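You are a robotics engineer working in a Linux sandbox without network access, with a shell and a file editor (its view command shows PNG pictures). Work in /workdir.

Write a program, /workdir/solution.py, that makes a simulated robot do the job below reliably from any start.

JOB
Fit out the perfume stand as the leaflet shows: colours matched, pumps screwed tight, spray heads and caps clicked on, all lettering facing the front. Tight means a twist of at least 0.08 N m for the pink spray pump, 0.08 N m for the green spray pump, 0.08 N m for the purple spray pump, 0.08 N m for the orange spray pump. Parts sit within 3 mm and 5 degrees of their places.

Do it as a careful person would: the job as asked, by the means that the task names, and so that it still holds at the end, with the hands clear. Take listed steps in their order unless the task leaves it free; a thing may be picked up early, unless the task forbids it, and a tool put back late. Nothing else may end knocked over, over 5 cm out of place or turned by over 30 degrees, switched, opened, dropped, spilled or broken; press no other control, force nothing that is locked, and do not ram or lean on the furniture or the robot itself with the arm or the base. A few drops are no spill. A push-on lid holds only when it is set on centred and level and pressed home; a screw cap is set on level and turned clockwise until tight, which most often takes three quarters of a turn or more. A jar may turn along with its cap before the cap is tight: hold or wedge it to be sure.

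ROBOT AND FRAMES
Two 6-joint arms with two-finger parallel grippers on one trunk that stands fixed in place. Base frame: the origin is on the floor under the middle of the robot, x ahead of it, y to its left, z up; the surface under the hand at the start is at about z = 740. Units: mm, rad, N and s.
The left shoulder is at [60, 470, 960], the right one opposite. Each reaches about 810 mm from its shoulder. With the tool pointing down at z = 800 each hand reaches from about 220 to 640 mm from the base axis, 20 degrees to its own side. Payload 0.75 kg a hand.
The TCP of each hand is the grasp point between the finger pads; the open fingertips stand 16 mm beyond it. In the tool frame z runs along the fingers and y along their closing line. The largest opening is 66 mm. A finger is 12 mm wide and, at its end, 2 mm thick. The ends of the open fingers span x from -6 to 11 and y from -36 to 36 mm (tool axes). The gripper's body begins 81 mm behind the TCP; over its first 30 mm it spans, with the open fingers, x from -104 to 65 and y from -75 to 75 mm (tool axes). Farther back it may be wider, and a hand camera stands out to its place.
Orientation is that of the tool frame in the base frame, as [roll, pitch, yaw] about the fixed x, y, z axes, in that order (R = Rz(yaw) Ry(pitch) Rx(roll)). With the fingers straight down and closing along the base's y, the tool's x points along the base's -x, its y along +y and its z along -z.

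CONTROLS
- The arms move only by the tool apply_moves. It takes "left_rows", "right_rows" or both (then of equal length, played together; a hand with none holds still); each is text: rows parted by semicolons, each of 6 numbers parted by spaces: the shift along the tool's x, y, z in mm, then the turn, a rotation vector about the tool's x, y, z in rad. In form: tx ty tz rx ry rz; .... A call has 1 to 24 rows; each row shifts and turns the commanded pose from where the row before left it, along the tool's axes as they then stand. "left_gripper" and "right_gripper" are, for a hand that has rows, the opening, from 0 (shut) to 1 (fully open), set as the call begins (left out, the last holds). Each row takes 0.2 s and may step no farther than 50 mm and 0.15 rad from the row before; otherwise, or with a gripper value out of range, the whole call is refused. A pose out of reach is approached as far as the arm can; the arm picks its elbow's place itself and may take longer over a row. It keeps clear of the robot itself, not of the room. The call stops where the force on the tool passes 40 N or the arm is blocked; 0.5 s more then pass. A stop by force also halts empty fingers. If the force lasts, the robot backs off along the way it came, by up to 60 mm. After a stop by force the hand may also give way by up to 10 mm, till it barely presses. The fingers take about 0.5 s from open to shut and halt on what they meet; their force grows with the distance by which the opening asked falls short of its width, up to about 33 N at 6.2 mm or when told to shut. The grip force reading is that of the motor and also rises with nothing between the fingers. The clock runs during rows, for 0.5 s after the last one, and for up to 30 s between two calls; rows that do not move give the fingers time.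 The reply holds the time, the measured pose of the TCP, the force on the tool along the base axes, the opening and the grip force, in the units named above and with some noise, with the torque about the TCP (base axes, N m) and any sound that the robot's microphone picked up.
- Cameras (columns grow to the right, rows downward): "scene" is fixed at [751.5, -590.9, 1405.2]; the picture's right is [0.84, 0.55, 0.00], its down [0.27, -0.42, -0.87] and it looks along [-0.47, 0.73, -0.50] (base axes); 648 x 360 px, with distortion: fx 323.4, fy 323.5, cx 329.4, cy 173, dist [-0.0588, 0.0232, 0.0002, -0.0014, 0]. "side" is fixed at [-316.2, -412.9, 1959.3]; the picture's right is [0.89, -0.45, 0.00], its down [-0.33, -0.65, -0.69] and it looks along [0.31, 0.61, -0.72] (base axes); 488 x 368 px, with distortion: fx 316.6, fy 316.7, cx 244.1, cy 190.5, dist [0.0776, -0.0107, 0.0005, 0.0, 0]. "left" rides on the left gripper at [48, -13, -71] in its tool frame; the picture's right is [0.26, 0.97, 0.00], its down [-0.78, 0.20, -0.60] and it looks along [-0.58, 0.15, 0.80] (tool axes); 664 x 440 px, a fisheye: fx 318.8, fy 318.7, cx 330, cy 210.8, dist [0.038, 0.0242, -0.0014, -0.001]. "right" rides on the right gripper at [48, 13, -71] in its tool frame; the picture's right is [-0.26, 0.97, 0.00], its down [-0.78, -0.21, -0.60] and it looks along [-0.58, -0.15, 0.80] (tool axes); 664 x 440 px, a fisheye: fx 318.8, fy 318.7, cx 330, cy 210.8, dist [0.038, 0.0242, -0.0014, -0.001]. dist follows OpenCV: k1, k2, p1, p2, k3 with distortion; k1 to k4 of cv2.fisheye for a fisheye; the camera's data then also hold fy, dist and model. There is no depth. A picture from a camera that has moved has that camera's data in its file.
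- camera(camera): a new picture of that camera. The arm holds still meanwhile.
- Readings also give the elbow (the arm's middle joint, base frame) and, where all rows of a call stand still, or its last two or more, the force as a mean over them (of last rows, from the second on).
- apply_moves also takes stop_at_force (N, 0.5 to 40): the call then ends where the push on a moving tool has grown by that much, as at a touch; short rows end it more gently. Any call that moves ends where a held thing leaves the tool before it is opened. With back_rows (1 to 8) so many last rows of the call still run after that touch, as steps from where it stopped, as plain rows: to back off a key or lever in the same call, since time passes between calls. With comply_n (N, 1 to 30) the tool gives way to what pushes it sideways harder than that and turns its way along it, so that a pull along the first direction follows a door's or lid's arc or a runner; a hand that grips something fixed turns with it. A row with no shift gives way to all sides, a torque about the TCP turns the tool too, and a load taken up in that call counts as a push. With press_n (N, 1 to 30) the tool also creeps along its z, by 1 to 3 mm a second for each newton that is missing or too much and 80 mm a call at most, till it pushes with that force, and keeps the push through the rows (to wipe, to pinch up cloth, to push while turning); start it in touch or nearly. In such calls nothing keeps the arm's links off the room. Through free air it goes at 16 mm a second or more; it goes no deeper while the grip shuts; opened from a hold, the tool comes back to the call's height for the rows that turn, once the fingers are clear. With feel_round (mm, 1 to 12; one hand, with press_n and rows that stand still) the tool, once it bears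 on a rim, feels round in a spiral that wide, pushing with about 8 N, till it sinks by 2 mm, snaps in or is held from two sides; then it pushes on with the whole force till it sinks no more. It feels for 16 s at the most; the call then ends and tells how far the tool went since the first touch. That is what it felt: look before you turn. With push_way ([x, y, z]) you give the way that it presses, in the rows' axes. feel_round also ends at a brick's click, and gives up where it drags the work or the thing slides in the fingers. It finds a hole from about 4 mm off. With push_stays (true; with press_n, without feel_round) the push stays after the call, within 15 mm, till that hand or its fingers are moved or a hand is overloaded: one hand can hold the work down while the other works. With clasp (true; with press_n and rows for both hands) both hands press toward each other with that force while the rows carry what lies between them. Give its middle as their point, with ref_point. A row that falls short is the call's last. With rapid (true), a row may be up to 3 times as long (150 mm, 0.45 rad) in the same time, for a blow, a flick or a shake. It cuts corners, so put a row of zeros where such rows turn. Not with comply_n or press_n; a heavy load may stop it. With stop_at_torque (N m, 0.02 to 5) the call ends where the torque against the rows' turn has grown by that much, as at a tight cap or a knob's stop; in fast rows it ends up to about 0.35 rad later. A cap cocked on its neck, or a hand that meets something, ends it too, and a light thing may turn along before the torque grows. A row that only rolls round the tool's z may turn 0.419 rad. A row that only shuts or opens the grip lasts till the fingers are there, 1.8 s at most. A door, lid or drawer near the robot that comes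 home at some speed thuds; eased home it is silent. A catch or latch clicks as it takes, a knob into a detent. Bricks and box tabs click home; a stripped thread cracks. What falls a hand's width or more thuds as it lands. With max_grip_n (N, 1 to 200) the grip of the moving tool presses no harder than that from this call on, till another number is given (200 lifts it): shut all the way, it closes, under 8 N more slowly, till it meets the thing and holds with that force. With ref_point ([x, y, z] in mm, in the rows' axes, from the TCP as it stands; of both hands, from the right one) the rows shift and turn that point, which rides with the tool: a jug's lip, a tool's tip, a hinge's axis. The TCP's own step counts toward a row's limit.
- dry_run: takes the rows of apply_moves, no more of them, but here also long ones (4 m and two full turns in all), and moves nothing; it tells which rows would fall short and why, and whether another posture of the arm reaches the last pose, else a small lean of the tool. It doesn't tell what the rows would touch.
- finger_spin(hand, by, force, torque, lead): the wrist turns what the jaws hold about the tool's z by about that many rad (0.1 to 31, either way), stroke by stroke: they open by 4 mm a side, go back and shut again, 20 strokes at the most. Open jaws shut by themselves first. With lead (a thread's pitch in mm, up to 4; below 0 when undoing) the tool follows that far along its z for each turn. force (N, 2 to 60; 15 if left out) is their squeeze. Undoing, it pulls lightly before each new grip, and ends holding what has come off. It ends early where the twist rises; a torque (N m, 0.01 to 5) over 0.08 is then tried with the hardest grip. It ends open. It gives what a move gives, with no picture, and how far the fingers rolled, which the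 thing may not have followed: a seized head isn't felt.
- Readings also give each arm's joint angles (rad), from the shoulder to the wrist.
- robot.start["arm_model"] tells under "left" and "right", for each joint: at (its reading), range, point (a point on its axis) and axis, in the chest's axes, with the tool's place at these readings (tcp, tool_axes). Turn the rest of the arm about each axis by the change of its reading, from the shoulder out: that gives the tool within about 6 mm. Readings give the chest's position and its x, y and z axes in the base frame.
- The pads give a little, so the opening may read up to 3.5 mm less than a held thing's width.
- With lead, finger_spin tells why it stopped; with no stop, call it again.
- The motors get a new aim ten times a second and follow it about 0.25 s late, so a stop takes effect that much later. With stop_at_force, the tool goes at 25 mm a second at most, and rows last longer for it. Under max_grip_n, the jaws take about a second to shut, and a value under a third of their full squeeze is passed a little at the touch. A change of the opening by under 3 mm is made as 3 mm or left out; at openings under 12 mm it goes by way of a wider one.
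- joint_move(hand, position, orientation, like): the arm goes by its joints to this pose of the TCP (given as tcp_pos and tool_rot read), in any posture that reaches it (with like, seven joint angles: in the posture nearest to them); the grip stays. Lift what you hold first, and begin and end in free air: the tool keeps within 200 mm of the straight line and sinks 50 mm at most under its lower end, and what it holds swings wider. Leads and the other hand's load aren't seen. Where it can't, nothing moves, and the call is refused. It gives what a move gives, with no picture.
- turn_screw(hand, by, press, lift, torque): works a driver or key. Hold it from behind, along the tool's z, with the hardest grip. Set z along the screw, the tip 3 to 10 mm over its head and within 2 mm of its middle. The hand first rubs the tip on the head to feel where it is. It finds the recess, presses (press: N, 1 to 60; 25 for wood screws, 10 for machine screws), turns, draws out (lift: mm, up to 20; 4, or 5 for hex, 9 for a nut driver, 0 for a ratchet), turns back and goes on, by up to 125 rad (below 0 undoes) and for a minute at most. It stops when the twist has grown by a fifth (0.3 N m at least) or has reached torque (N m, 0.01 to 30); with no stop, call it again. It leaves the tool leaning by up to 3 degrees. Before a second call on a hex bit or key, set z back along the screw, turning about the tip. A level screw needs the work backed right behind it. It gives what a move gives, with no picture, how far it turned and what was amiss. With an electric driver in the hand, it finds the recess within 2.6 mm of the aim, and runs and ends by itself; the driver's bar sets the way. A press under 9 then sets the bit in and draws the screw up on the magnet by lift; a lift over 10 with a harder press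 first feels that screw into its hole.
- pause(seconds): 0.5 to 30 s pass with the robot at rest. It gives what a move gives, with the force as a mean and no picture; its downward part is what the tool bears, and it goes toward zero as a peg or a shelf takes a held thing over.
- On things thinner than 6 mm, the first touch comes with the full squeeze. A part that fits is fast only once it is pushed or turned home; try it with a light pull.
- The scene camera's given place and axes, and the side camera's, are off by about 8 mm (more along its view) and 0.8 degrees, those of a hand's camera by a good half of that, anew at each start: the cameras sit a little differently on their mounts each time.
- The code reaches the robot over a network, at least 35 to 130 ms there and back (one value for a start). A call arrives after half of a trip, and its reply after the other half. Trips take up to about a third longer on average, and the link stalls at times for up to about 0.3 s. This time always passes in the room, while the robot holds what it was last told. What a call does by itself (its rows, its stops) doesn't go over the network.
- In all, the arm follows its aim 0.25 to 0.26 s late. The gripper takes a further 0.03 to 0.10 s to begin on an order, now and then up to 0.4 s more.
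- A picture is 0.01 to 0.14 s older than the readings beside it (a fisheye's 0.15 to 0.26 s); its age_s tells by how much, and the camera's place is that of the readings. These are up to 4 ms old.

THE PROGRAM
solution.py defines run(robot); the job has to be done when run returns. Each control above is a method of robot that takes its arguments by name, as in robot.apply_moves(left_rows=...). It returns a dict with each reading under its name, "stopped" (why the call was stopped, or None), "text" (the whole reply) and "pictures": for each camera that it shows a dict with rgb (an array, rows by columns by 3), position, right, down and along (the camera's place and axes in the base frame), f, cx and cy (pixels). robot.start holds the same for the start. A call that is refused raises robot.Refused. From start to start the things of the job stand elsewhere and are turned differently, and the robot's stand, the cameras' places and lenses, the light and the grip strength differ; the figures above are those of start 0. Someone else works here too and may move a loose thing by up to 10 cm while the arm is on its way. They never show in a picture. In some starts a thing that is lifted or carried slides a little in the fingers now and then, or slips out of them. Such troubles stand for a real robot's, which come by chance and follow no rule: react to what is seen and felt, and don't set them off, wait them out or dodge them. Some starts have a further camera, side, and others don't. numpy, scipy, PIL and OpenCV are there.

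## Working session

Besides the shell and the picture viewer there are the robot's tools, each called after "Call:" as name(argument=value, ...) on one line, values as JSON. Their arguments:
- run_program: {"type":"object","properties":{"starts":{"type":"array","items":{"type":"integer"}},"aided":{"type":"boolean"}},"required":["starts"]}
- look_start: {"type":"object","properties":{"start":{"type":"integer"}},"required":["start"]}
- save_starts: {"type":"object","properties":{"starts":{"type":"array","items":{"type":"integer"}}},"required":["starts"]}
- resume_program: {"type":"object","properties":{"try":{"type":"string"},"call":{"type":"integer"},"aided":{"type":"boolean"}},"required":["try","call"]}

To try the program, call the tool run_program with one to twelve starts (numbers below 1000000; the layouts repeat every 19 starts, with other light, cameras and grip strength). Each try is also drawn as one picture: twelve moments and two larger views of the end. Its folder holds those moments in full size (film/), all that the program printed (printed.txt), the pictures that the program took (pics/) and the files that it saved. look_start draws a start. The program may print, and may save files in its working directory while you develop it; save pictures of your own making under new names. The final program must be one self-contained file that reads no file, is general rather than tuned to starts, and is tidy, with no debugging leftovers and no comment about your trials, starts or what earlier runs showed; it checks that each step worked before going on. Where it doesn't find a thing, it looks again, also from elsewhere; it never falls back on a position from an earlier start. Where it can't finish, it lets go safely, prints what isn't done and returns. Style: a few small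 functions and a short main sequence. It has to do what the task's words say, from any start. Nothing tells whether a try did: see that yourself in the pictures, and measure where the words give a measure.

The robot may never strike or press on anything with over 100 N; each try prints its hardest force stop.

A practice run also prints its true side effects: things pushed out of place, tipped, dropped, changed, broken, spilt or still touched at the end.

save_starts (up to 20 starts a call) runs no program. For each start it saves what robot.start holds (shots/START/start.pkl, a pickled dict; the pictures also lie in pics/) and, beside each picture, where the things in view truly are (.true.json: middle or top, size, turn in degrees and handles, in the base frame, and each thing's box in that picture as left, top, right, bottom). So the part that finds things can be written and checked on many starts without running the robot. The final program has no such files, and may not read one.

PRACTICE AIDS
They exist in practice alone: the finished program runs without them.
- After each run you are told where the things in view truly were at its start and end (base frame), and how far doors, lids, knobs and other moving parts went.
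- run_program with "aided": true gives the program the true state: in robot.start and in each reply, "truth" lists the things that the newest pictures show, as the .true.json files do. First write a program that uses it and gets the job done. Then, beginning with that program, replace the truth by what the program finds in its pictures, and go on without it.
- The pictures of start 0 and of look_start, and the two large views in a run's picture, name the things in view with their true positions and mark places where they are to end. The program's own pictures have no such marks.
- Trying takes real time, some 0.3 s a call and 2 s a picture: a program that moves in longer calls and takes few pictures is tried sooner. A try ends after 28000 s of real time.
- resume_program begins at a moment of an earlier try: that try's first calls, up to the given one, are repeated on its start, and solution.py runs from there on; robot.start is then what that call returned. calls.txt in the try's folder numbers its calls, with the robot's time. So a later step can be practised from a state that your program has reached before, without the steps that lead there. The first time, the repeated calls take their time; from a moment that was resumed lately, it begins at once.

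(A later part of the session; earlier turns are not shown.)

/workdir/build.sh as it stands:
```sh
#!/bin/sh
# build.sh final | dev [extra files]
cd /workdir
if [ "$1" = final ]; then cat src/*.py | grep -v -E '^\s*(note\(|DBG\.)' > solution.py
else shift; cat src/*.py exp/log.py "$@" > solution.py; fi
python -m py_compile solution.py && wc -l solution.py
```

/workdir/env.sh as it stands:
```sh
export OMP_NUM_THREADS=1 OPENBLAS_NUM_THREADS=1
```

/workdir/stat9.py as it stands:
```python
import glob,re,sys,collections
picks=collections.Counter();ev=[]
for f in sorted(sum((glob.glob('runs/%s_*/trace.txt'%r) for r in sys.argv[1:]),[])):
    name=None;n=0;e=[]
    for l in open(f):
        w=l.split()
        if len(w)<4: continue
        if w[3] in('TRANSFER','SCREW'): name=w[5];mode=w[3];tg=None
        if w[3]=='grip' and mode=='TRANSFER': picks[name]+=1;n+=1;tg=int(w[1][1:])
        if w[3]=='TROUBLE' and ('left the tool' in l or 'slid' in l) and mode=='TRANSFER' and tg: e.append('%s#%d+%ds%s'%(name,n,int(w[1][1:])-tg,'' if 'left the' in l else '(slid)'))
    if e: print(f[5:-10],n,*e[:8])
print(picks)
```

```bash
cd /workdir && cat src/g_plan.py src/h_bench.py
```

```text
# ---------------------------------------------------------------- room to move, and the choice of grasps

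CELL, MAP_CORNER, MAP_SIZE = 2.0, np.array([-100, -900]), (550, 900)
BASE_PLATE = block(140, 800, TABLE, 833) + 38 * X
PAD = 2.0
BODY = np.array([(x, y, z) for z, xs, ys in (
    (-60, (30, 48, 66), (-22, 0, 22)), (-81, (-35, -13, 8, 30), np.linspace(-75, 75, 8)), (-84, (-104, -81, -58), (-27, 0, 27)),
    (-111, (-35, 30), (-75, 75)), (-135, (-104, -70), (-27, 27)), (-150, (-45, 0, 45), (-45, 0, 45)), (-200, (-50, 0, 50), (-50, 0, 50)))
    for x in xs for y in ys])

# Where a part is held: height on it, depth beyond the tool point, width, spare room a side, force, and extra cost.
Handle = collections.namedtuple('Handle', 'height depth width spare force cost')
HANDLES = {'bottle': [Handle(46, 7, 32, 6, 25, 0)],
           'pump': [Handle(12, 10, 19.2, 6, 25, 0), Handle(14, 10, 19.2, 6, 25, 0.4)]
           + [Handle(height, 12, 3, 4, 15, 4) for height in (-17, -28, -41, -46)],
           'head': [Handle(8.5, 10, 12.4, 5, 200, 0), Handle(8.5, 13, 12.4, 5, 200, 2)],
           'cap': [Handle(26, 5, 26, 4, 20, 0)],
           'plate': [Handle(18.5, 12.3, 3, 4, 200, 0)]}
PLATE_ASIDE = 40


def cells(points):
    return (np.asarray(points)[..., :2] - MAP_CORNER) / CELL


def finger_points(opening):
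    """Points all over both fingers, in the tool frame."""
    corners = fingers(opening)
    corners[..., 1] = np.clip(corners[..., 1], -opening / 2 - 27, opening / 2 + 27)
    shares = np.array([0, 0.08, 0.17, 0.3, 0.45, 0.65, 0.85])[:, None, None, None]
    sections = np.concatenate([corners[:, 0] + shares * (corners[:, 1] - corners[:, 0]), corners[:, 1:].swapaxes(0, 1)])
    weights = np.array([[(1 - a) * (1 - b), (1 - a) * b, a * (1 - b), a * b] for a in np.linspace(0, 1, 4) for b in (0, 0.5, 1)])
    return (weights @ sections).reshape(-1, 3)


class Room:
    """Height maps of the things on the table, widened by margins."""

    def __init__(self, floor, solids):
        heights = np.full(MAP_SIZE, floor, np.float32)
        for corners in sorted(solids, key=lambda corners: corners[:, 2].max()):
            hull = cv2.convexHull((cells(corners)[:, ::-1] * 8).round().astype(np.int32))
            cv2.fillConvexPoly(heights, hull, float(corners[:, 2].max()), shift=3)
        self.tight, self.easy, self.wide = (
            cv2.dilate(np.maximum(heights, floor + more), cv2.getStructuringElement(cv2.MORPH_ELLIPSE, (size, size)))
            for size, more in ((3, 0), (7, 0), (15, 15)))
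        self.narrow = cv2.erode(heights, cv2.getStructuringElement(cv2.MORPH_ELLIPSE, (3, 3)))

    @staticmethod
    def gap(heights, poses, points):
        """For each pose, how far its points stay above a height map."""
        spots = points @ poses[..., :3, :3].swapaxes(-1, -2) + poses[..., None, :3, 3]
        i, j = np.moveaxis(np.clip(cells(spots) + 0.5, 0, np.subtract(MAP_SIZE, 1)).astype(int), -1, 0)
        return (spots[..., 2] - heights[i, j]).min(-1)

    def headroom(self, poses, opening, load=None, close=False):
        """How far the hand and its load could sink and still travel safely, or at least pass close by."""
        points = np.vstack([finger_points(opening)[::2], BODY] + ([] if load is None else [load]))
        return self.gap(self.easy, poses, points) - 5 if close else self.gap(self.wide, poses, points) - 15


def route(arm, goal, room, opening, load=None):
    """A joint path to a pose that keeps clear of everything, by rising and pulling in at its ends if need be."""
    ends = np.array([arm.tool(), goal])
    turns = [[q for rise, pull in ((0, 0), (25, 0), (60, 0), (30, 30), (110, 0), (60, 70), (110, 50), (160, 100), (160, 200))
              for q in [arm.solve(shift(*rise * Z + pull * unit((arm.shoulder - end[:3, 3]) * [1, 1, 0])) @ end)]
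              if within_limits(q, -0.05) or not rise] for end in ends]
    ways = [np.array([arm.joints, a, b, turns[1][0]]) for a, b in itertools.product(*turns) if within_limits(turns[1][0], -0.05)]
    ways.sort(key=lambda stops: abs(np.diff(stops, axis=0)).max(1).sum())
    for close in (False, True):
        least = min(room.headroom(ends, opening, load, close).min(), 0) - 1
        for path in map(joint_path, ways):
            steps = np.vstack([np.linspace(a, b, 4)[1:] for a, b in zip([arm.joints, *path], path)])
            if all(room.headroom(arm.tool(q), opening, load, close) >= least for q in steps):
                return path
    raise NoWay('the %s hand finds no free way' % arm.side)


def grasps_of(kind, handle):
    """Tool poses in the part's frame, from above and leaning about the closing line, and their extra costs."""
    spins = rad({'bottle': (0, 90, 180, 270), 'plate': (0, 180)}.get(kind, (90, 270)))
    leans = rad(np.r_[0, np.outer([5, 10, 15, 20, 30, 40, 50, 60, 75, 90, 100, 110, 125], [1, -1]).ravel()])
    grasps = [(frame(spin * Z, (aside, 0, handle.height + 2.5 * abs(np.sin(lean)) * (kind == 'pump')))
               @ frame((np.pi + lean) * Y) @ shift(-PAD, 0, -handle.depth),
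               handle.cost + abs(lean) + 2 * lean ** 2 * (kind in ROUND))
              for spin in spins for lean in leans for aside in ((PLATE_ASIDE, -PLATE_ASIDE) if kind == 'plate' else [0])]
    return tuple(map(np.array, zip(*grasps)))


def hand_costs(arms, tools, room, opening, level, lift):
    """For each arm and tool pose, how awkward it is to come down to it. Infinite where that cannot be done."""
    costs = np.full((len(arms), len(tools)), np.inf)
    usable = np.flatnonzero((abs(tools[:, 2, 1]) < 0.66) & (tools[:, 2, 2] < -0.35))
    usable = usable[np.any([arm.reaches(tools[usable], 0.03) for arm in arms], 0)]
    if not len(usable):
        return costs
    tools, tips = tools[usable], finger_points(opening)
    body = room.gap(room.wide, tools, BODY)
    free = (room.gap(room.narrow, tools, tips) > 0.5) & (body > -2) & ((tools[:, 2, :3] @ tips.T).min(1) + tools[:, 2, 3] > level)
    cost = 2 * np.arccos(-tools[:, 2, 2].clip(-1, 1)) + 8 * abs(tools[:, 2, 1]) + np.maximum(8 - body, 0) / 3
    cost += 1.5 * (room.gap(room.easy, tools, tips) < 0.5) + 10 * (room.gap(room.tight, tools, tips) < 0.5)
    hovers = tools.copy()
    hovers[:, 2, 3] += np.maximum(-room.headroom(tools, opening), lift)
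    for row, arm in zip(costs, arms):
        joints = np.array([arm.solve(tools), arm.solve(hovers)])
        margins = np.minimum(joints - LOWEST, HIGHEST - joints).min(0)
        strain = (np.clip(1 - margins / 0.35, 0, 1) ** 2).sum(1) + 0.1 * abs(joints[0, :, 5])
        strain += 2 * np.clip(1.3 - joints[0, :, 2], 0, 1) ** 2
        row[usable] = np.where(free & (margins > 0.03).all(1), cost + 2 * strain, np.inf)
    return costs


def first_leg(costs, start, goal, rests):
    """The hand and grasp (as an index) and the place to carry a part to: the goal, else a rest on the way to it."""
    places, table, here, rest_table = [goal], costs(goal)[None], costs(start), None
    best = np.inf, None, None
    for _ in range(4):
        i, grasp = np.unravel_index(np.argmin(table + here), table.shape)
        if table[i, grasp] + here[grasp] < best[0]:
            best = table[i, grasp] + here[grasp], grasp, places[i]
        if best[0] < 8 or not rests:
            break
        rest_table = np.array([costs(place) for place in rests]) if rest_table is None else rest_table
        places, table = rests, rest_table + (rest_table + table.min(0)).min(1, keepdims=True) + 4
    note('plan', round(best[0], 1))
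    return best[1:]


# ---------------------------------------------------------------- the bench: moving about and looking

def down(heading=0.0, pitch=0.0, roll=0.0, at=(0, 0, 0)):
    """A pose with the fingers down and the camera looking along the heading."""
    return frame(heading * Z, at) @ frame(-pitch * Y) @ frame(roll * X) @ frame(np.pi * Y)


def gaze(point, distance, heading, pitch, roll=0.0):
    """A tool pose from which the camera sees a point clear of the fingers."""
    return down(heading, pitch, roll, point) @ shift(0.24 * distance - 48, 0, 71 - distance)


def leaning(arm, point, angle):
    """A turn about a point that tips a hand above it back towards the shoulder."""
    return frame(rad(angle) * np.cross(unit((point - arm.shoulder) * [1, 1, 0]), Z), point)


class Bench:
    """The arms and all that is known about the things on the table."""

    def __init__(self, robot):
        self.arms = [Arm(robot, side) for side in ('left', 'right')]
        self.parts = {(kind, colour): Part(kind, colour) for kind in STEPS[:4] for colour in COLOURS}
        self.parts['plate', 'gold'] = Part('plate', 'gold')
        self.stand, self.fixtures, self.views, self.holes, self.holder, self.bare = None, [BASE_PLATE], [], [], [], []
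        self.floor, self.out, self.upsets = TABLE + 85, set(self.arms), 0
        self.held, self.hold, self.slid = None, None, False

    def solids(self, *without):
        return [solid for part in self.parts.values() if part not in without for solid in part.solids()]

    def furniture(self):
        return self.fixtures + ([] if self.stand is None else [carry(self.stand, block(120, 42.5, -30, 0))])

    def room(self, *without):
        return Room(self.floor, self.furniture() + self.solids(self.held, *without))

    def load(self):
        return None if self.held is None else carry(self.hold, self.held.corners[::5])

    def ready_for(self, part):
        """Tells whether all is in place that goes in before a part."""
        return part.kind not in ROUND or self.parts[STEPS[STEPS.index(part.kind) - 1], part.colour].done()

    def shift_stand(self, pose):
        """Takes a new pose of the stand, and moves what is in it along."""
        for part in self.parts.values():
            if part.fitted:
                part.pose = pose @ inv(self.stand) @ part.pose
        self.stand = pose

    def park(self, arm):
        if arm in self.out:
            arm.follow(route(arm, down(at=(290, 500 * arm.sign, 1020)), self.room(), arm.opening, self.load()))
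            self.out.remove(arm)

    def move(self, arm, goal, opening=None, rest=0):
        """Takes a hand to a pose, with the other one out of its way."""
        for other in self.out - {arm}:
            self.park(other)
        self.out.add(arm)
        path = route(arm, goal, self.room(), max(arm.opening, opening or 0), self.load())
        last = path[-2] if len(path) > 1 else arm.joints
        path = [*path[:-1], (last + 3 * path[-1]) / 4, path[-1]]
        arm.follow(path, rest, **({} if opening is None else {arm.side + '_gripper': opening / OPEN}))

    def clearance(self, tool, opening, least):
        """How far above a pose the hand is clear of everything."""
        return max(least, -float(self.room().headroom(tool, opening, self.load())))

    def rise(self, arm, least=20):
        """Lifts a hand straight up until it is clear, or as far as it reaches."""
        tool = arm.tool()
        goals = [shift(z=up) @ tool for up in np.linspace(self.clearance(tool, arm.opening, least), 0, 9)]
        arm.line(next((goal for goal in goals if arm.reaches(goal, -0.04)), tool), 10)

    def usable(self, arm, poses):
        """Those of some poses that a hand can safely take."""
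        poses = np.array(poses)
        poses = poses[arm.reaches(poses, 0.04)]
        return poses[self.room().headroom(poses, OPEN if self.held is None else arm.opening, self.load()) > 0]

    def look(self, arm, poses):
        """A picture from the first of these poses that the hand can get to, or None."""
        for pose in self.usable(arm, poses)[:4]:
            try:
                self.move(arm, pose, OPEN if self.held is None else None, rest=2)
            except NoWay:
                continue
            return self.picture(arm)

    def picture(self, arm):
        view = View(arm)
        view.load = [] if self.held is None else [carry(arm.tool() @ self.hold, corners) for corners, _ in self.held.pieces]
        return view

    def share_seen(self, arm, tool, points):
        """The share of some points that a hand's camera would see from a pose, with the fingers open."""
        view = next(view for view in self.views if view.arm is arm)
        return (view.labels_at(view.lens(carry(inv(tool @ arm.mount()), points))) != LABEL['hidden']).mean()

    def look_along(self, arm, tool, points=None):
        """Two pictures of the place that a tool pose aims at, from its left and its right, with some points in sight."""
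        inward, views = unit((arm.shoulder - tool[:3, 3]) * [1, 1, 0]), []
        for side in (1, -1):
            poses = [shift(*up * Z + pull * inward) @ tool @ shift(-ahead, side * aside, -back)
                     for pull in (0, 25, 60) for back in (55, 75, 100, 130) for aside, ahead, up in SIDE_STEPS]
            if points is not None:
                poses.sort(key=lambda pose: -min(round(5 * self.share_seen(arm, pose, points) - 0.3), 5))
            views.append(self.look(arm, poses))
        if not any(views):
            raise NoWay('the %s hand cannot look there' % arm.side)
        return [view for view in views if view]

    def circle(self, arm, centre, stations):
        """Pictures of a place from many sides. A station is a turn, a pitch, a roll and a distance."""
        bearing = np.arctan2(*(centre - arm.shoulder)[1::-1])
        views = [self.look(arm, [leaning(arm, centre, lean) @ gaze((0, 0, 0), distance + more, bearing + rad(turn), rad(pitch), rad(roll))
                                 for more in (0, 30, 60, 120) for lean in range(0, 50, 5)]) for turn, pitch, roll, distance in stations]
        return [view for view in views if view]

    def overview(self, arm, height):
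        """Pictures of this arm's half of the table."""
        views = [self.look(arm, [down(rad(heading) * arm.sign, rad(pitch), 0, (x, y * arm.sign, height))])
                 for x, y, pitch, heading in OVERVIEW]
        return [view for view in views if view]

    def nearest_arm(self, point):
        return min(self.arms, key=lambda arm: norm(arm.shoulder - point))


SIDE_STEPS = ((28, 15, 0), (28, 15, 25), (28, 0, 20), (28, -15, 0), (10, 30, 10), (10, -10, 0), (15, 0, 45))
OVERVIEW = ((230, 400, 0, 0), (390, 390, 12, 10), (390, 220, 12, 0), (230, 230, 0, 0), (230, 60, 0, 0), (360, 50, 12, -15))
STATIONS = ((0, 0, 0, 290), (60, 0, 0, 230), (100, 0, 20, 250), (45, 30, 0, 270),
            (0, 35, 0, 300), (-45, 25, 0, 260), (-100, 0, -20, 250), (-60, 0, 0, 230))


def calibrate_on_stand(bench):
    """Finds the stand and calibrates both arms on it."""
    for height in (1000, 1060):
        bench.views = [view for arm in bench.arms for view in bench.overview(arm, height)]
        sightings = [found for found in map(spot_stand, bench.views) if found]
        if sightings:
            break
    else:
        raise Trouble('the stand is not to be seen')
    bench.stand = max(sightings, key=lambda found: found[1][1].hits().sum())[0]
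    stand_marks = [edges for _, marks in sightings for edges in marks]
    finger_marks = [finger_edges(view) for view in bench.views]
    bench.stand = calibrate(bench.arms, bench.stand, stand_marks, finger_marks)
    for arm in bench.arms[::-1]:
        for view in bench.circle(arm, bench.stand[:3, 3], STATIONS):
            bench.views.append(view)
            found = spot_stand(view, bench.stand) or spot_stand(view)
            stand_marks += found[1] if found else []
        bench.stand = calibrate(bench.arms, bench.stand, stand_marks, finger_marks)
    for view in bench.views:
        view.place()
    for arm in bench.arms:
        arm.white = white_of([view for view in bench.views if view.arm is arm], bench.stand)


def add_holders(bench):
    """The pumps' rack and the plate's holder, which lie under those parts."""
    pumps = [bench.parts['pump', colour].pose for colour in COLOURS]
    bench.holes = [np.r_[pose[:2, 3], RACK_TOP] for pose in pumps if pose is not None and pose[2, 2] > 0.9]
    if len(bench.holes) > 1:
        a, b = max(itertools.combinations(bench.holes, 2), key=lambda pair: norm(pair[0] - pair[1]))
        rack = frame(np.arctan2(*(b - a)[1::-1]) * Z, (a + b) / 2 * [1, 1, 0])
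        bench.fixtures.append(carry(rack, block(157 - norm(b - a) / 2, 15, TABLE, RACK_TOP)))
    if bench.parts['plate', 'gold'].pose is not None:
        bench.holder = bench.parts['plate', 'gold'].alike()
        bench.fixtures.append(carry(bench.holder[0], block(66, 9, -9, 9)))


def survey(bench):
    """Finds everything on the table."""
    calibrate_on_stand(bench)
    bench.fixtures += find_leaflet(bench.views)
    bench.bare = bare_table(bench.views)
    identify(bench, bench.views, list(bench.parts.values()))
    search(bench)
    add_holders(bench)
    bench.floor = TABLE
```

```bash
cd /workdir && cat src/i_watch.py src/b_arm.py
```

```text
# ---------------------------------------------------------------- keeping track of the things

def identify(bench, views, parts, low=WORKSPACE[0], high=WORKSPACE[1]):
    """Looks for parts in pictures, and tells which way round they are."""
    known = {None: [solid for solid in bench.fixtures if solid[:, 2].max() > RACK_TOP + 1]}
    for part in bench.parts.values():
        known.setdefault(part.colour, []).extend([] if part in parts else part.solids())
    find_parts(views, parts, known, low, high)
    for part in parts:
        if part.pose is not None:
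            turn_right_way(views, part, bench.solids(part))
            part.last, part.inspected = part.middle(), False
        note('identify', part.name, None if part.pose is None else (part.pose[:3, 3], part.pose[:3, 2]), part.evidence)


def search(bench, wanted=None):
    """Looks for each lost part from several sides: where it was last, or by its like, and then all over the table."""
    for part in bench.parts.values():
        if part.pose is None and (part is wanted or not part.searches):
            part.searches += 1
            like = [other.last for other in bench.parts.values() if other.kind == part.kind and other.last is not None]
            centre = np.r_[(np.mean(like or [bench.stand[:3, 3]], 0) if part.last is None else part.last)[:2], STAND_TOP]
            views = bench.circle(bench.nearest_arm(centre), centre, np.roll(STATIONS, part.searches, 0)[[0, 1, 3, 4, 6]])
            identify(bench, views, [part], centre - 160, centre + 160)
            if part.pose is None:
                views += [view for arm in bench.arms for view in bench.overview(arm, 1040 - 13 * (part.searches % 6))]
                identify(bench, views, [part])


def lose(part, why):
    part.pose, part.fitted = None, False
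    raise Trouble('the %s %s' % (part.name, why))


def look_at(bench, part, pose):
    """A picture that shows where a pose has a part's mark, as squarely as a hand can manage; or None."""
    points, facing, room, options = carry(pose, part.mark.points), pose[:3, :3] @ part.mark.facing, bench.room(part), []
    spot = points.mean(0)
    points = np.vstack([spot + 12 * RING[::4], spot + 1.3 * (points[::3] - spot)])
    for bearing, out, up in itertools.product(rad(np.arange(0, 360, 30)), (70, 120, 170), (130, 190)):
        eye = spot + up * Z - out * np.array([np.cos(bearing), np.sin(bearing), 0])
        sharpness = unit(eye - spot) @ facing / norm(eye - spot)
        if sharpness > 0.0012 and room.gap(room.tight, np.eye(4), np.linspace(spot, eye, 30)[1:]) > 0:
            for arm, turn, lean in itertools.product(bench.arms, rad([0, -45, 45]), (0, 20, 40)):
                tool = leaning(arm, eye, lean) @ down(bearing + turn) @ shift(*-arm.mount()[:3, 3])
                if arm.reaches(tool, 0.04) and bench.share_seen(arm, tool, points) == 1:
                    options.append((sharpness * (1 if arm in bench.out else 0.6) - 1e-5 * lean, arm, tool))
    options.sort(key=lambda option: -option[0])
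    for arm in dict.fromkeys(arm for _, arm, _ in options):
        view = bench.look(arm, [tool for _, other, tool in options if other is arm])
        if view:
            return view


def inspect(bench, part):
    """Looks at a part from more sides while it is not clear which way round it is."""
    tried = []
    while not part.inspected:
        rivals = [pose for pose, evidence in zip(part.alike(), part.evidence) if evidence > part.evidence[0] - 0.7]
        untried = [pose for pose in rivals if not any(np.allclose(pose, other, atol=0.1) for other in tried)]
        part.inspected = len(rivals) == 1 or not untried
        if not part.inspected:
            tried.append(untried[0])
            view = look_at(bench, part, untried[0])
            turn_right_way([view] if view else [], part, bench.solids(part))
            note('inspect', part.name, bool(view), part.evidence)


def notice_moves(bench, views):
    """Marks as lost the loose parts in whose places the pictures show nothing."""
    for part in bench.parts.values():
        if part.pose is not None and not part.fitted and part is not bench.held:
            points = part.middle() + 0.6 * (carry(part.pose, part.body[::5]) - part.middle())
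            near = [view.past(in_front(view, part, bench.furniture())) for view in views
                    if norm(view.eye[:3, 3] - part.middle()) < 300]
            counts = votes(near, points).sum(1) / len(points)
            if counts[LABEL['wood']] + counts[LABEL['grey']] > 1.5 and counts[LABEL[part.colour]] < 0.02:
                note('gone', part.name, counts)
                part.pose = None


def locate(bench, part, views):
    """Measures a loose part in close pictures."""
    others = [view.past(in_front(view, part, bench.solids(part))) for view in views]
    pose, _ = refine(others, part, part.pose)
    note('locate', part.name, pose[:3, 3] - part.pose[:3, 3], np.degrees(turn_of(pose @ inv(part.pose))), resemblance(others, part, pose))
    if resemblance(others, part, pose) < 0.7:
        lose(part, 'is not where it was')
    part.pose = pose
    part.last = part.middle()
    notice_moves(bench, views)


def measure_hold(bench, views):
    """Measures how the held part sits between the fingers. Gives how far it has moved there: infinite if it is not found."""
    part, before, downward = bench.held, bench.hold, unit(views[0].arm.tool()[2, :3] * [-1, 0, -1])
    if views[0].opening < part.handle.width - 3 and not bench.slid:
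        bench.slid, bench.hold = True, shift(*(part.handle.height / 2 + 2) * downward) @ before
        raise Trouble('the %s has slid to the fingertips' % part.name)
    if bench.slid or part.kind == 'plate':  # The camera sees the plate edge-on, which tells less than the grasp does.
        return 0
    alike = bench.solids(*[other for other in bench.parts.values() if other.colour != part.colour or other is part])
    in_hand = [view.past(alike) for view in views]
    for view in in_hand:
        view.eye = view.arm.mount()
    axes, fits = frame(np.column_stack([np.cross(Y, downward), Y, downward]), (PAD, 0, part.handle.depth)), []
    for drop, tilt in itertools.product((0, 4, 8), rad([0, -12, 12])):
        pose, edges, _ = fit(part_edges(in_hand, part.colour, part.pieces), axes @ frame(tilt * Y, drop * Z) @ inv(axes) @ before,
                             [0.01, 0.04, 0.01, 0.7, 0.4, 2], (10, 6, 4, 2, 2), axes)
        fits.append((share_found(edges, 15) - 0.1 * bool(fits), pose, in_sight(edges)))
        if fits[0][0] > 0.6:
            break
    share, pose, _ = max(fits, key=lambda found: found[0])
    note('hold', part.name, (inv(axes) @ pose @ inv(before) @ axes)[:3, 3], np.degrees(turn_of(inv(axes) @ pose @ inv(before) @ axes)), np.round([f[0] for f in fits], 2), fits[0][2], views[0].opening)
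    bench.hold = pose if share > 0.4 else before
    for view in views:
        view.load = [carry(view.arm.tool(view.joints) @ bench.hold, corners) for corners, _ in part.pieces]
    if share < 0.33 and fits[0][2] > 20:
        return np.inf
    return norm(carry(before, part.corners) - carry(bench.hold, part.corners), axis=1).max()


def stack_of(bench, colour):
    """The parts of a colour that are in the stand, from the bottom up."""
    return [part for part in bench.parts.values() if part.colour == colour and part.fitted]


def stack_edges(bench, views, colour):
    """The outline of a bottle in its pocket and of what is on it, in the frame of the stand."""
    stack = stack_of(bench, colour)
    bottle, pieces = stack[0], [(block(15.9, 15.9, 20, 58.2, 1.3), True)] + (stack[0].pieces[1:] if len(stack) == 1 else [])
    for part in stack[1:]:
        height = carry(inv(bottle.pose), part.pose[:3, 3])[2]
        pieces = [piece for piece in pieces if piece[0][:, 2].min() < height - 3] + [(c + height * Z, paint) for c, paint in part.top]
    clear = [view.past(view.load + in_front(view, bottle, bench.solids(bench.held, *stack))) for view in views]
    return part_edges(clear, colour, [(carry(POCKET[colour], corners), paint) for corners, paint in pieces])


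def fit_stand(bench, views, guess):
    """Fits the stand with its bottles, and then its own edges where those leave them in sight. Gives its pose and the edges."""
    solids = [carry(guess @ inv(bench.stand), solid) if part.fitted else solid
              for part in bench.parts.values() if part is not bench.held for solid in part.solids()]
    own = stand_edges([view.past(solids + view.load) for view in views])
    models = [own] + [stack_edges(bench, views, colour) for colour in COLOURS if stack_of(bench, colour)]
    pose = fit(lambda *trial: [edges for model in models for edges in model(*trial)],
               guess, [0.002, 0.002, 0.04, 4, 4, 1.5], (12, 8, 5, 3))[0]
    return fit(own, pose, [0.002, 0.002, 0.01, 1, 1, 1], (2, 2))[:2]


def measure_stand(bench, views):
    """Measures the stand in close pictures. Tells whether it is still about where it was."""
    pose, edges = fit_stand(bench, views, bench.stand)
    note('stand', pose[:3, 3] - bench.stand[:3, 3], np.degrees(turn_of(pose @ inv(bench.stand))), share_found(edges), sum(e.free.sum() for e in edges))
    if in_sight(edges) > 40 and share_found(edges) < 0.35:
        find_stand_again(bench)
        return False
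    bench.shift_stand(frame(yaw_of(pose) * Z, pose[:3, 3]))
    return True


def find_stand_again(bench):
    """Looks for the stand round its last place. Gives the pictures."""
    centre, arm = bench.stand[:3, 3], next(iter(bench.out))
    views = bench.circle(arm if bench.held else bench.nearest_arm(centre), centre, STATIONS[::2])
    guesses = [bench.stand] + [guess for view in views
                               for guess in stand_guesses(view, centre, 120, yaw_of(bench.stand) + rad(np.arange(-45, 46, 5)))[:3]]
    fits = [fit_stand(bench, views, guess) for guess in guesses]
    pose, edges = max(fits, key=lambda found: sum(marks.hits().sum() for marks in found[1]))
    note('stand again', pose[:3, 3] - centre, share_found(edges))
    if share_found(edges) > 0.4:
        bench.shift_stand(frame(yaw_of(pose) * Z, pose[:3, 3]))
    return views


def measure_stack(bench, views, colour):
    """Fits a bottle in the stand, with what is on it, to pictures. Tells whether the top part is there, or None if it is hidden."""
    stack = stack_of(bench, colour)
    stand, edges, _ = fit(stack_edges(bench, views, colour), bench.stand, [0.002, 0.002, 0.02, 1.5, 1.5, 1], (8, 6, 4, 3, 2, 2),
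                          bench.stand @ POCKET[colour])
    change = stand @ POCKET[colour] @ inv(stack[0].pose)
    top = [marks for marks in edges if marks.points[:, 2].min() > (inv(stand) @ change @ stack[-1].pose)[2, 3] - 0.1]
    note('stack', stack[-1].name, (change @ stack[0].pose - stack[0].pose)[:3, 3], share_found(edges), share_found(top), sum(e.free.sum() for e in top))
    for part in stack if len(views) == 2 else []:
        part.pose = change @ part.pose
    return bool(share_found(top) > 0.25) if in_sight(top) > 12 else None


def confirm_stack(bench, views, colour):
    """Measures a stack. Its top part counts as lost if it is not locked on and further pictures do not show it either."""
    top = stack_of(bench, colour)[-1]
    if measure_stack(bench, views, colour) is False:
        if not measure_stack(bench, find_stand_again(bench), colour) and (top.kind == 'bottle' or not top.done()):
            lose(top, 'is not in its seat')


def check_plate(bench, plate):
    """The name plate counts as loose again if its lettering is at the back, or if it slopes with one end on the stand."""
    view = look_at(bench, plate, plate.pose)
    views = [view] if view else bench.circle(bench.nearest_arm(plate.middle()), plate.middle(), STATIONS[1::2])
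    counts = votes(views, carry(plate.pose, patch(range(-50, 51, 4), (13, 16, 19), 0))).sum(1)
    if counts[LABEL['gold']] + counts[LABEL['wood']] < 0.25 * counts[:-1].sum():
        lose(plate, 'is not in its slot')
    band = patch(range(-50, 51), np.arange(13, 38, 0.5), 0).reshape(101, -1, 3)

    def sharpness(slope):
        profiles = [np.log(view.from_above(carry(plate.pose @ frame(slope * Y), band))[0] + 10).mean(0) for view in views]
        return sum((np.diff(profile, axis=0) ** 2).sum() for profile in profiles)

    slope = max((0, 0.08, -0.08), key=sharpness)
    note('plate', len(views), counts / counts.sum(), [10 * sharpness(s) for s in (0, 0.08, -0.08)])
    plate.pose = plate.pose @ frame(slope * Y, (-75 * slope, 0, 60 * abs(slope)))
    plate.fitted = not turn_right_way(views, plate, bench.solids(plate)) and not slope


# ---------------------------------------------------------------- one arm

OPEN = 66.0
FRICTION = np.array([2.1, 18.5, 6.6, 4.0, 3.6, 3.0]) / 1000
STIFFNESS = np.array([43, 265, 227, 78, 37, 10.4]) * 1000
STILL = '0 0 0 0 0 0'


class Trouble(Exception):
    """A step did not work out."""


class NoWay(Trouble):
    """No free path was found, and nothing has moved."""


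class Blocked(Trouble):
    """The hand was kept from a place."""


def overreach(q):
    """How far joint angles lie beyond their limits."""
    return np.maximum(LOWEST - q, q - HIGHEST).max(-1)


def within_limits(q, margin=0.0):
    return overreach(q) < -margin


def read_pose(reply, side):
    return frame(Rotation.from_euler('xyz', reply[side + '_tool_rot']).as_matrix(), reply[side + '_tcp_pos'])


def joint_path(stops):
    """Joint angles, one set for each row, that lead through the stops."""
    path = []
    for start, end in zip(stops, stops[1:]):
        count = int(np.ceil(max(abs(end - start) / [0.07, 0.06, 0.08, 0.12, 0.12, 0.13]) - 1e-6))
        path += [start + (end - start) * (i + 1) / count for i in range(count)]
    return np.array(path or stops[-1:])


class Arm:
    """Moves a hand in true coordinates. Its errors are those of the joints, the base, the camera and the lens."""

    def __init__(self, robot, side):
        start = robot.start
        self.robot, self.side, self.sign = robot, side, 1 if side == 'left' else -1
        self.shoulder = np.add(start['chest position'], start['arm_model'][side]['point'][1])
        picture = start['pictures'][side]
        axes = Rotation.from_matrix(np.column_stack([picture[k] for k in ('right', 'down', 'along')]))
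        self.drawn_mount = inv(read_pose(start, side)) @ frame(axes.as_matrix(), picture['position'])
        self.errors, self.white, self.snaps = np.zeros(16), np.ones(3), 0
        self.read(start)
        self.aim = self.joints

    def read(self, reply):
        self.reply, self.snaps = reply, self.snaps + ('snap' in reply['text'].partition('heard')[2])
        self.joints = inverse(self.shoulder, read_pose(reply, self.side))
        self.opening = reply[self.side + '_opening']

    def tool(self, joints=None, errors=None):
        errors = self.errors if errors is None else errors
        return forward(self.shoulder + errors[6:9], (self.joints if joints is None else joints) + errors[:6])

    def mount(self, errors=None):
        errors = self.errors if errors is None else errors
        return self.drawn_mount @ frame(errors[12:15], errors[9:12])

    def solve(self, poses):
        return inverse(self.shoulder + self.errors[6:9], poses) - self.errors[:6]

    def reaches(self, poses, margin=0.0):
        return within_limits(self.solve(poses), margin)

    def lag(self, joints):
        """How far each joint's aim must lead it to overcome friction, and the sag under gravity."""
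        spread = (norm(carry(self.tool(joints), -100 * Z)[:2] - self.shoulder[:2]) - 450) / 100
        shoulder = np.eye(6)[1] * spread / 1000
        return FRICTION + 3.4 * shoulder, -4.5 * shoulder

    def preload(self, joints, force):
        """How far each joint's aim must lead it for the fingertips to push down with this force."""
        heights = [carry(self.tool(joints + 1e-4 * nudge), 10 * Z)[2] for nudge in np.eye(7, 6)]
        return force * (heights[6] - np.array(heights[:6])) / 1e-4 / STIFFNESS

    def play(self, rows, **options):
        for first in range(0, len(rows), 24):
            self.read(self.robot.apply_moves(**{self.side + '_rows': ';'.join(rows[first:first + 24])}, **options))
            if self.reply['stopped']:
                self.aim = self.joints
                raise Blocked('the %s arm was %s' % (self.side, self.reply['stopped']))

    def send(self, aims, rest=0, **options):
        """Sets the joints' aims one after the other, as rows."""
        pose, rows = forward(self.shoulder, self.aim), []
        for self.aim in aims:
            goal = forward(self.shoulder, self.aim)
            count = int(max(norm(goal[:3, 3] - pose[:3, 3]) / 48, norm(turn_of(inv(pose) @ goal)) / 0.145)) + 1
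            for left in range(count, 0, -1):
                step = inv(pose) @ between(pose, goal, 1 / left)
                rows.append(' '.join('%.5f' % v for v in (*step[:3, 3], *turn_of(step))))
                pose = pose @ step
        self.play(rows + [STILL] * rest, **options)

    def outcome(self, aims):
        """Where friction leaves the joints after these aims."""
        joints = self.joints
        for aim in aims:
            band, sag = self.lag(joints)
            joints = np.clip(joints, aim - sag - band, aim - sag + band)
        return joints

    def drive(self, aims, rest=0, **options):
        """Sends aims, and learns from where the joints come to rest how far the true aim has strayed."""
        begin, expected = self.joints, self.outcome(aims)
        self.send(aims, rest, **options)
        band, sag = self.lag(self.joints)
        lead = np.where(abs(self.joints - begin) > 0.002, self.aim - expected, self.aim - self.joints) - sag
        self.aim = self.joints + sag + np.clip(lead, -band, band)

    def lead(self, path):
        """The aims that take the joints along a path against their friction."""
        band, sag = self.lag(self.joints)
        last, slack, aims = self.joints, np.clip((self.aim - self.joints - sag) / band, -1, 1), []
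        for q in path:
            moves = abs(q - last) > 0.0008
            slack, last = np.where(moves, np.sign(q - last), slack), np.where(moves, q, last)
            band, sag = self.lag(q)
            aims.append(last + sag + slack * band)
        return aims

    def follow(self, path, rest=0, **options):
        self.drive(self.lead(path), rest, **options)

    def straight(self, goal, step):
        here = self.tool()
        count = int(max(norm(goal[:3, 3] - here[:3, 3]) / step, norm(turn_of(inv(here) @ goal)) / 0.1)) + 1
        path = self.solve(np.array([between(here, goal, (i + 1) / count) for i in range(count)]))
        if overreach(path).max() > max(0.06, overreach(self.solve(here)) + 0.02):
            raise NoWay('the %s hand cannot reach there' % self.side)
        return path

    def line(self, goal, step=12.0, **options):
        self.follow(self.straight(goal, step), **options)

    def glide(self, point, spot):
        """Lowers a point of the tool to a spot, with rows that do not turn: those are the most exact. Gives the miss."""
        aimed, here = forward(self.shoulder, self.aim), carry(self.tool(), point)
        way, move, aims = np.r_[spot[:2], min(spot[2], here[2] - 0.2)] - here, np.zeros(3), []
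        for share in np.linspace(0, 1, int(norm(way) / 4) + 2)[1:]:
            for _ in range(20):
                aim = inverse(self.shoulder, shift(*move) @ aimed)
                if not within_limits(aim, -0.2):
                    raise NoWay('the %s hand cannot reach there' % self.side)
                move = move + 0.7 * (here + share * way - carry(self.tool(self.outcome(aims + [aim])), point))
            aims.append(aim)
        self.drive(aims)
        note('glide', move, carry(self.tool(), point) - spot)
        return carry(self.tool(), point) - spot

    def descend(self, goal, point, tolerance):
        """Comes down to a pose, square to the closing line and most exactly with one point of the tool. Gives the miss."""
        wrist, square = carry(goal, -HAND * Z) - self.shoulder, Z - goal[2, 1] * goal[:3, 1]
        slant = square / square[2] + 0.12 * np.sign(wrist[2]) * unit(wrist * [1, 1, 0])  # This keeps the elbow turning one way.
        self.line(shift(*17 * slant) @ goal)
        note('lead', carry(self.tool(), point) - carry(goal, point))
        for height in (8, 0, -0.5):
            miss = self.glide(point, carry(goal, point) + height * slant)
            if miss[2] > 7.5 or not height and norm(miss[:2]) < tolerance and miss[2] < 1.5:
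                break
        return miss + height * slant

    def push(self, height, force):
        """Goes straight down towards a height and ends with a downward force. Gives the height that is left."""
        aims = self.lead(self.straight(shift(z=min(height - self.tool()[2, 3], -1)) @ self.tool(), 3))
        self.send(aims + [aims[-1] + self.preload(self.joints, share * force)
                          for share in np.linspace(0, 1, int(force / 4) + 2)[1:]], 1)
        note('push', force, self.tool()[2, 3] - height, self.reply[self.side + '_contact_force'], self.snaps)
        return self.tool()[2, 3] - height

    def roll(self, angle, step, sink=0.0, **options):
        """Turns the last joint alone. Gives the twist that it is left with."""
        count = int(abs(angle) / step) + 1
        self.aim = inverse(self.shoulder, forward(self.shoulder, self.aim) @ frame(angle * Z, sink * Z))
        self.play(['0 0 %.4f 0 0 %.5f' % (sink / count, angle / count)] * count, **options)
        return self.reply[self.side + '_wrist_torque'][2]

    def relax(self):
        """Takes the load off the joints without moving them."""
        self.send(np.linspace(self.aim, self.joints + self.lag(self.joints)[1], 3)[1:])

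    def grip(self, width, rest=3, **options):
        self.send([], rest, **{self.side + '_gripper': min(width / OPEN, 1)}, **options)
```

```bash
cd /workdir && . ./env.sh && cat exp/lim.py && cat exp/drop.py && ./build.sh dev exp/lim.py && df -h /workdir | tail -1 && timeout 200 python stat9.py 2>&1 | tail -30
```

```text
LIMIT = 2200

def drop(bench, rng):
    plate = bench.parts['plate', 'gold']
    inspect(bench, plate)
    arm, grasp, place = plan(bench, plate)
    pick(bench, arm, plate, grasp)
    path = route(arm, shift(z=70) @ place.poses[0] @ inv(bench.hold), bench.room(), arm.opening, bench.load())
    k = int(rng.integers(1, 9))
    arm.follow(path[:k])
    arm.follow(path[k:k + 3], **{arm.side + '_gripper': 0.15})
    note('DROP', k, (arm.tool() @ bench.hold)[:3, 3], np.degrees(yaw_of(arm.tool() @ bench.hold)))
    return arm, plate
def _run(robot):
    bench = Bench(robot); survey(bench)
    arm, plate = drop(bench, np.random.default_rng(int(abs(bench.stand[0, 3]) * 1000)))
    centre = np.r_[arm.tool()[:2, 3], STAND_TOP]
    bench.held, plate.pose = None, None
    bench.circle(bench.nearest_arm(centre), centre, np.roll(STATIONS, 1, 0)[[0, 1, 3, 4, 6]])
1934 solution.py
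/dev/vda        252G  8.8G   73G  11% /
Counter()
```

```bash
cd /workdir && cat stat9.py && cat exp/log.py
```

```text
import glob,re,sys,collections
picks=collections.Counter();ev=[]
for f in sorted(sum((glob.glob('runs/%s_*/trace.txt'%r) for r in sys.argv[1:]),[])):
    name=None;n=0;e=[]
    for l in open(f):
        w=l.split()
        if len(w)<4: continue
        if w[3] in('TRANSFER','SCREW'): name=w[5];mode=w[3];tg=None
        if w[3]=='grip' and mode=='TRANSFER': picks[name]+=1;n+=1;tg=int(w[1][1:])
        if w[3]=='TROUBLE' and ('left the tool' in l or 'slid' in l) and mode=='TRANSFER' and tg: e.append('%s#%d+%ds%s'%(name,n,int(w[1][1:])-tg,'' if 'left the' in l else '(slid)'))
    if e: print(f[5:-10],n,*e[:8])
print(picks)


import pickle, traceback, time, os
np.set_printoptions(precision=2, suppress=True, linewidth=250)
DBG = []
DEV = {'views': [], 'log': [], 'calls': 0, 'time': 0, 'truth': {}, 'path': '.'}
def note(*a):
    if DBG and a[0] not in ('glide', 'lead'):
        DEV['log'].append(('DBG', list(DBG))); DBG.clear()
    DEV['log'].append((DEV['calls'], DEV['time'], len(DEV['views']), a))
    fmt = lambda x: '%.2f' % x if isinstance(x, (float, np.floating)) else '(' + ' '.join(map(fmt, x)) + ')' if isinstance(x, (tuple, list)) else str(x)
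    with open(DEV['path'] + '/trace.txt', 'a') as f: f.write('c%d t%.0f v%d ' % (DEV['calls'], DEV['time'], len(DEV['views'])) + ' '.join(map(fmt, a)) + '\n')
LIMIT = 1e9
class TimeUp(BaseException): pass
class Spy:
    def __init__(s, robot): s.robot, s.start, s.Refused = robot, robot.start, robot.Refused
    def apply_moves(s, **k):
        r = s.robot.apply_moves(**k); DEV['calls'] += 1; DEV['time'] = r['time']
        if r['time'] > LIMIT: raise TimeUp
        extra = [l for l in r['text'].split('\n') if l and not l.startswith(('time', 'left', 'right', 'chest', 'stops so far'))]
        if extra or r['stopped']: note('TEXT', r['stopped'], ' '.join(extra))
        DEV.setdefault('moves', []).append((DEV['calls'], k, {x: v for x, v in r.items() if x not in ('pictures', 'truth')}))
        return r
    def camera(s, **k):
        r = s.robot.camera(**k); DEV['calls'] += 1
        DEV['truth'] = {**DEV['truth'], **{t['name']: t for t in r.get('truth') or []}}
        return r
_view_init = View.__init__
def _init(self, arm, picture=None):
    picture = picture or arm.robot.camera(camera=arm.side)['pictures'][arm.side]
    _view_init(self, arm, picture)
    self.index = len(DEV['views']); b = DEV['bench']
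    DEV['views'].append(dict(side=arm.side, joints=arm.joints, opening=arm.opening, errors=arm.errors.copy(), tag='survey' if b.floor > TABLE else 'work', time=DEV['time'],
        truth=DEV['truth'], stand=b.stand, hold=b.hold, held=b.held and b.held.name, poses={p.name: (p.pose, p.fitted) for p in b.parts.values()},
        picture={**picture, 'rgb': cv2.imencode('.webp', picture['rgb'], [cv2.IMWRITE_WEBP_QUALITY, 97])[1]}))
View.__init__ = _init
_bench_init = Bench.__init__
def _binit(self, robot):
    _bench_init(self, robot); DEV['bench'] = self
Bench.__init__ = _binit
def dump(robot):
    b = DEV['bench']
    D = {k: v for k, v in DEV.items() if k != 'bench'}
    D.update(start=dict(robot.start), errors=[a.errors for a in b.arms], white=[a.white for a in b.arms], fixtures=b.fixtures, bare=b.bare, holes=b.holes, holder=b.holder)
    D['log'] = [x if x[0] == 'DBG' else (*x[:3], tuple(str(y) if isinstance(y, Exception) else y for y in x[3])) for x in D['log']]
    pickle.dump(D, open(DEV['path'] + '/dev.pkl', 'wb'))
_survey = survey
def survey(bench):
    _survey(bench); DEV['stand'] = bench.stand; note('SURVEYED', len(bench.bare), 'cpu', time.process_time())
_run = run
def run(robot):
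    try: _run(Spy(robot))
    except TimeUp: note('TIME UP')
    except Exception: note('CRASH', traceback.format_exc()); raise
    finally:
        note('END', 'cpu', time.process_time(), [p.name for p in DEV['bench'].parts.values() if not p.done()]); dump(robot)
```

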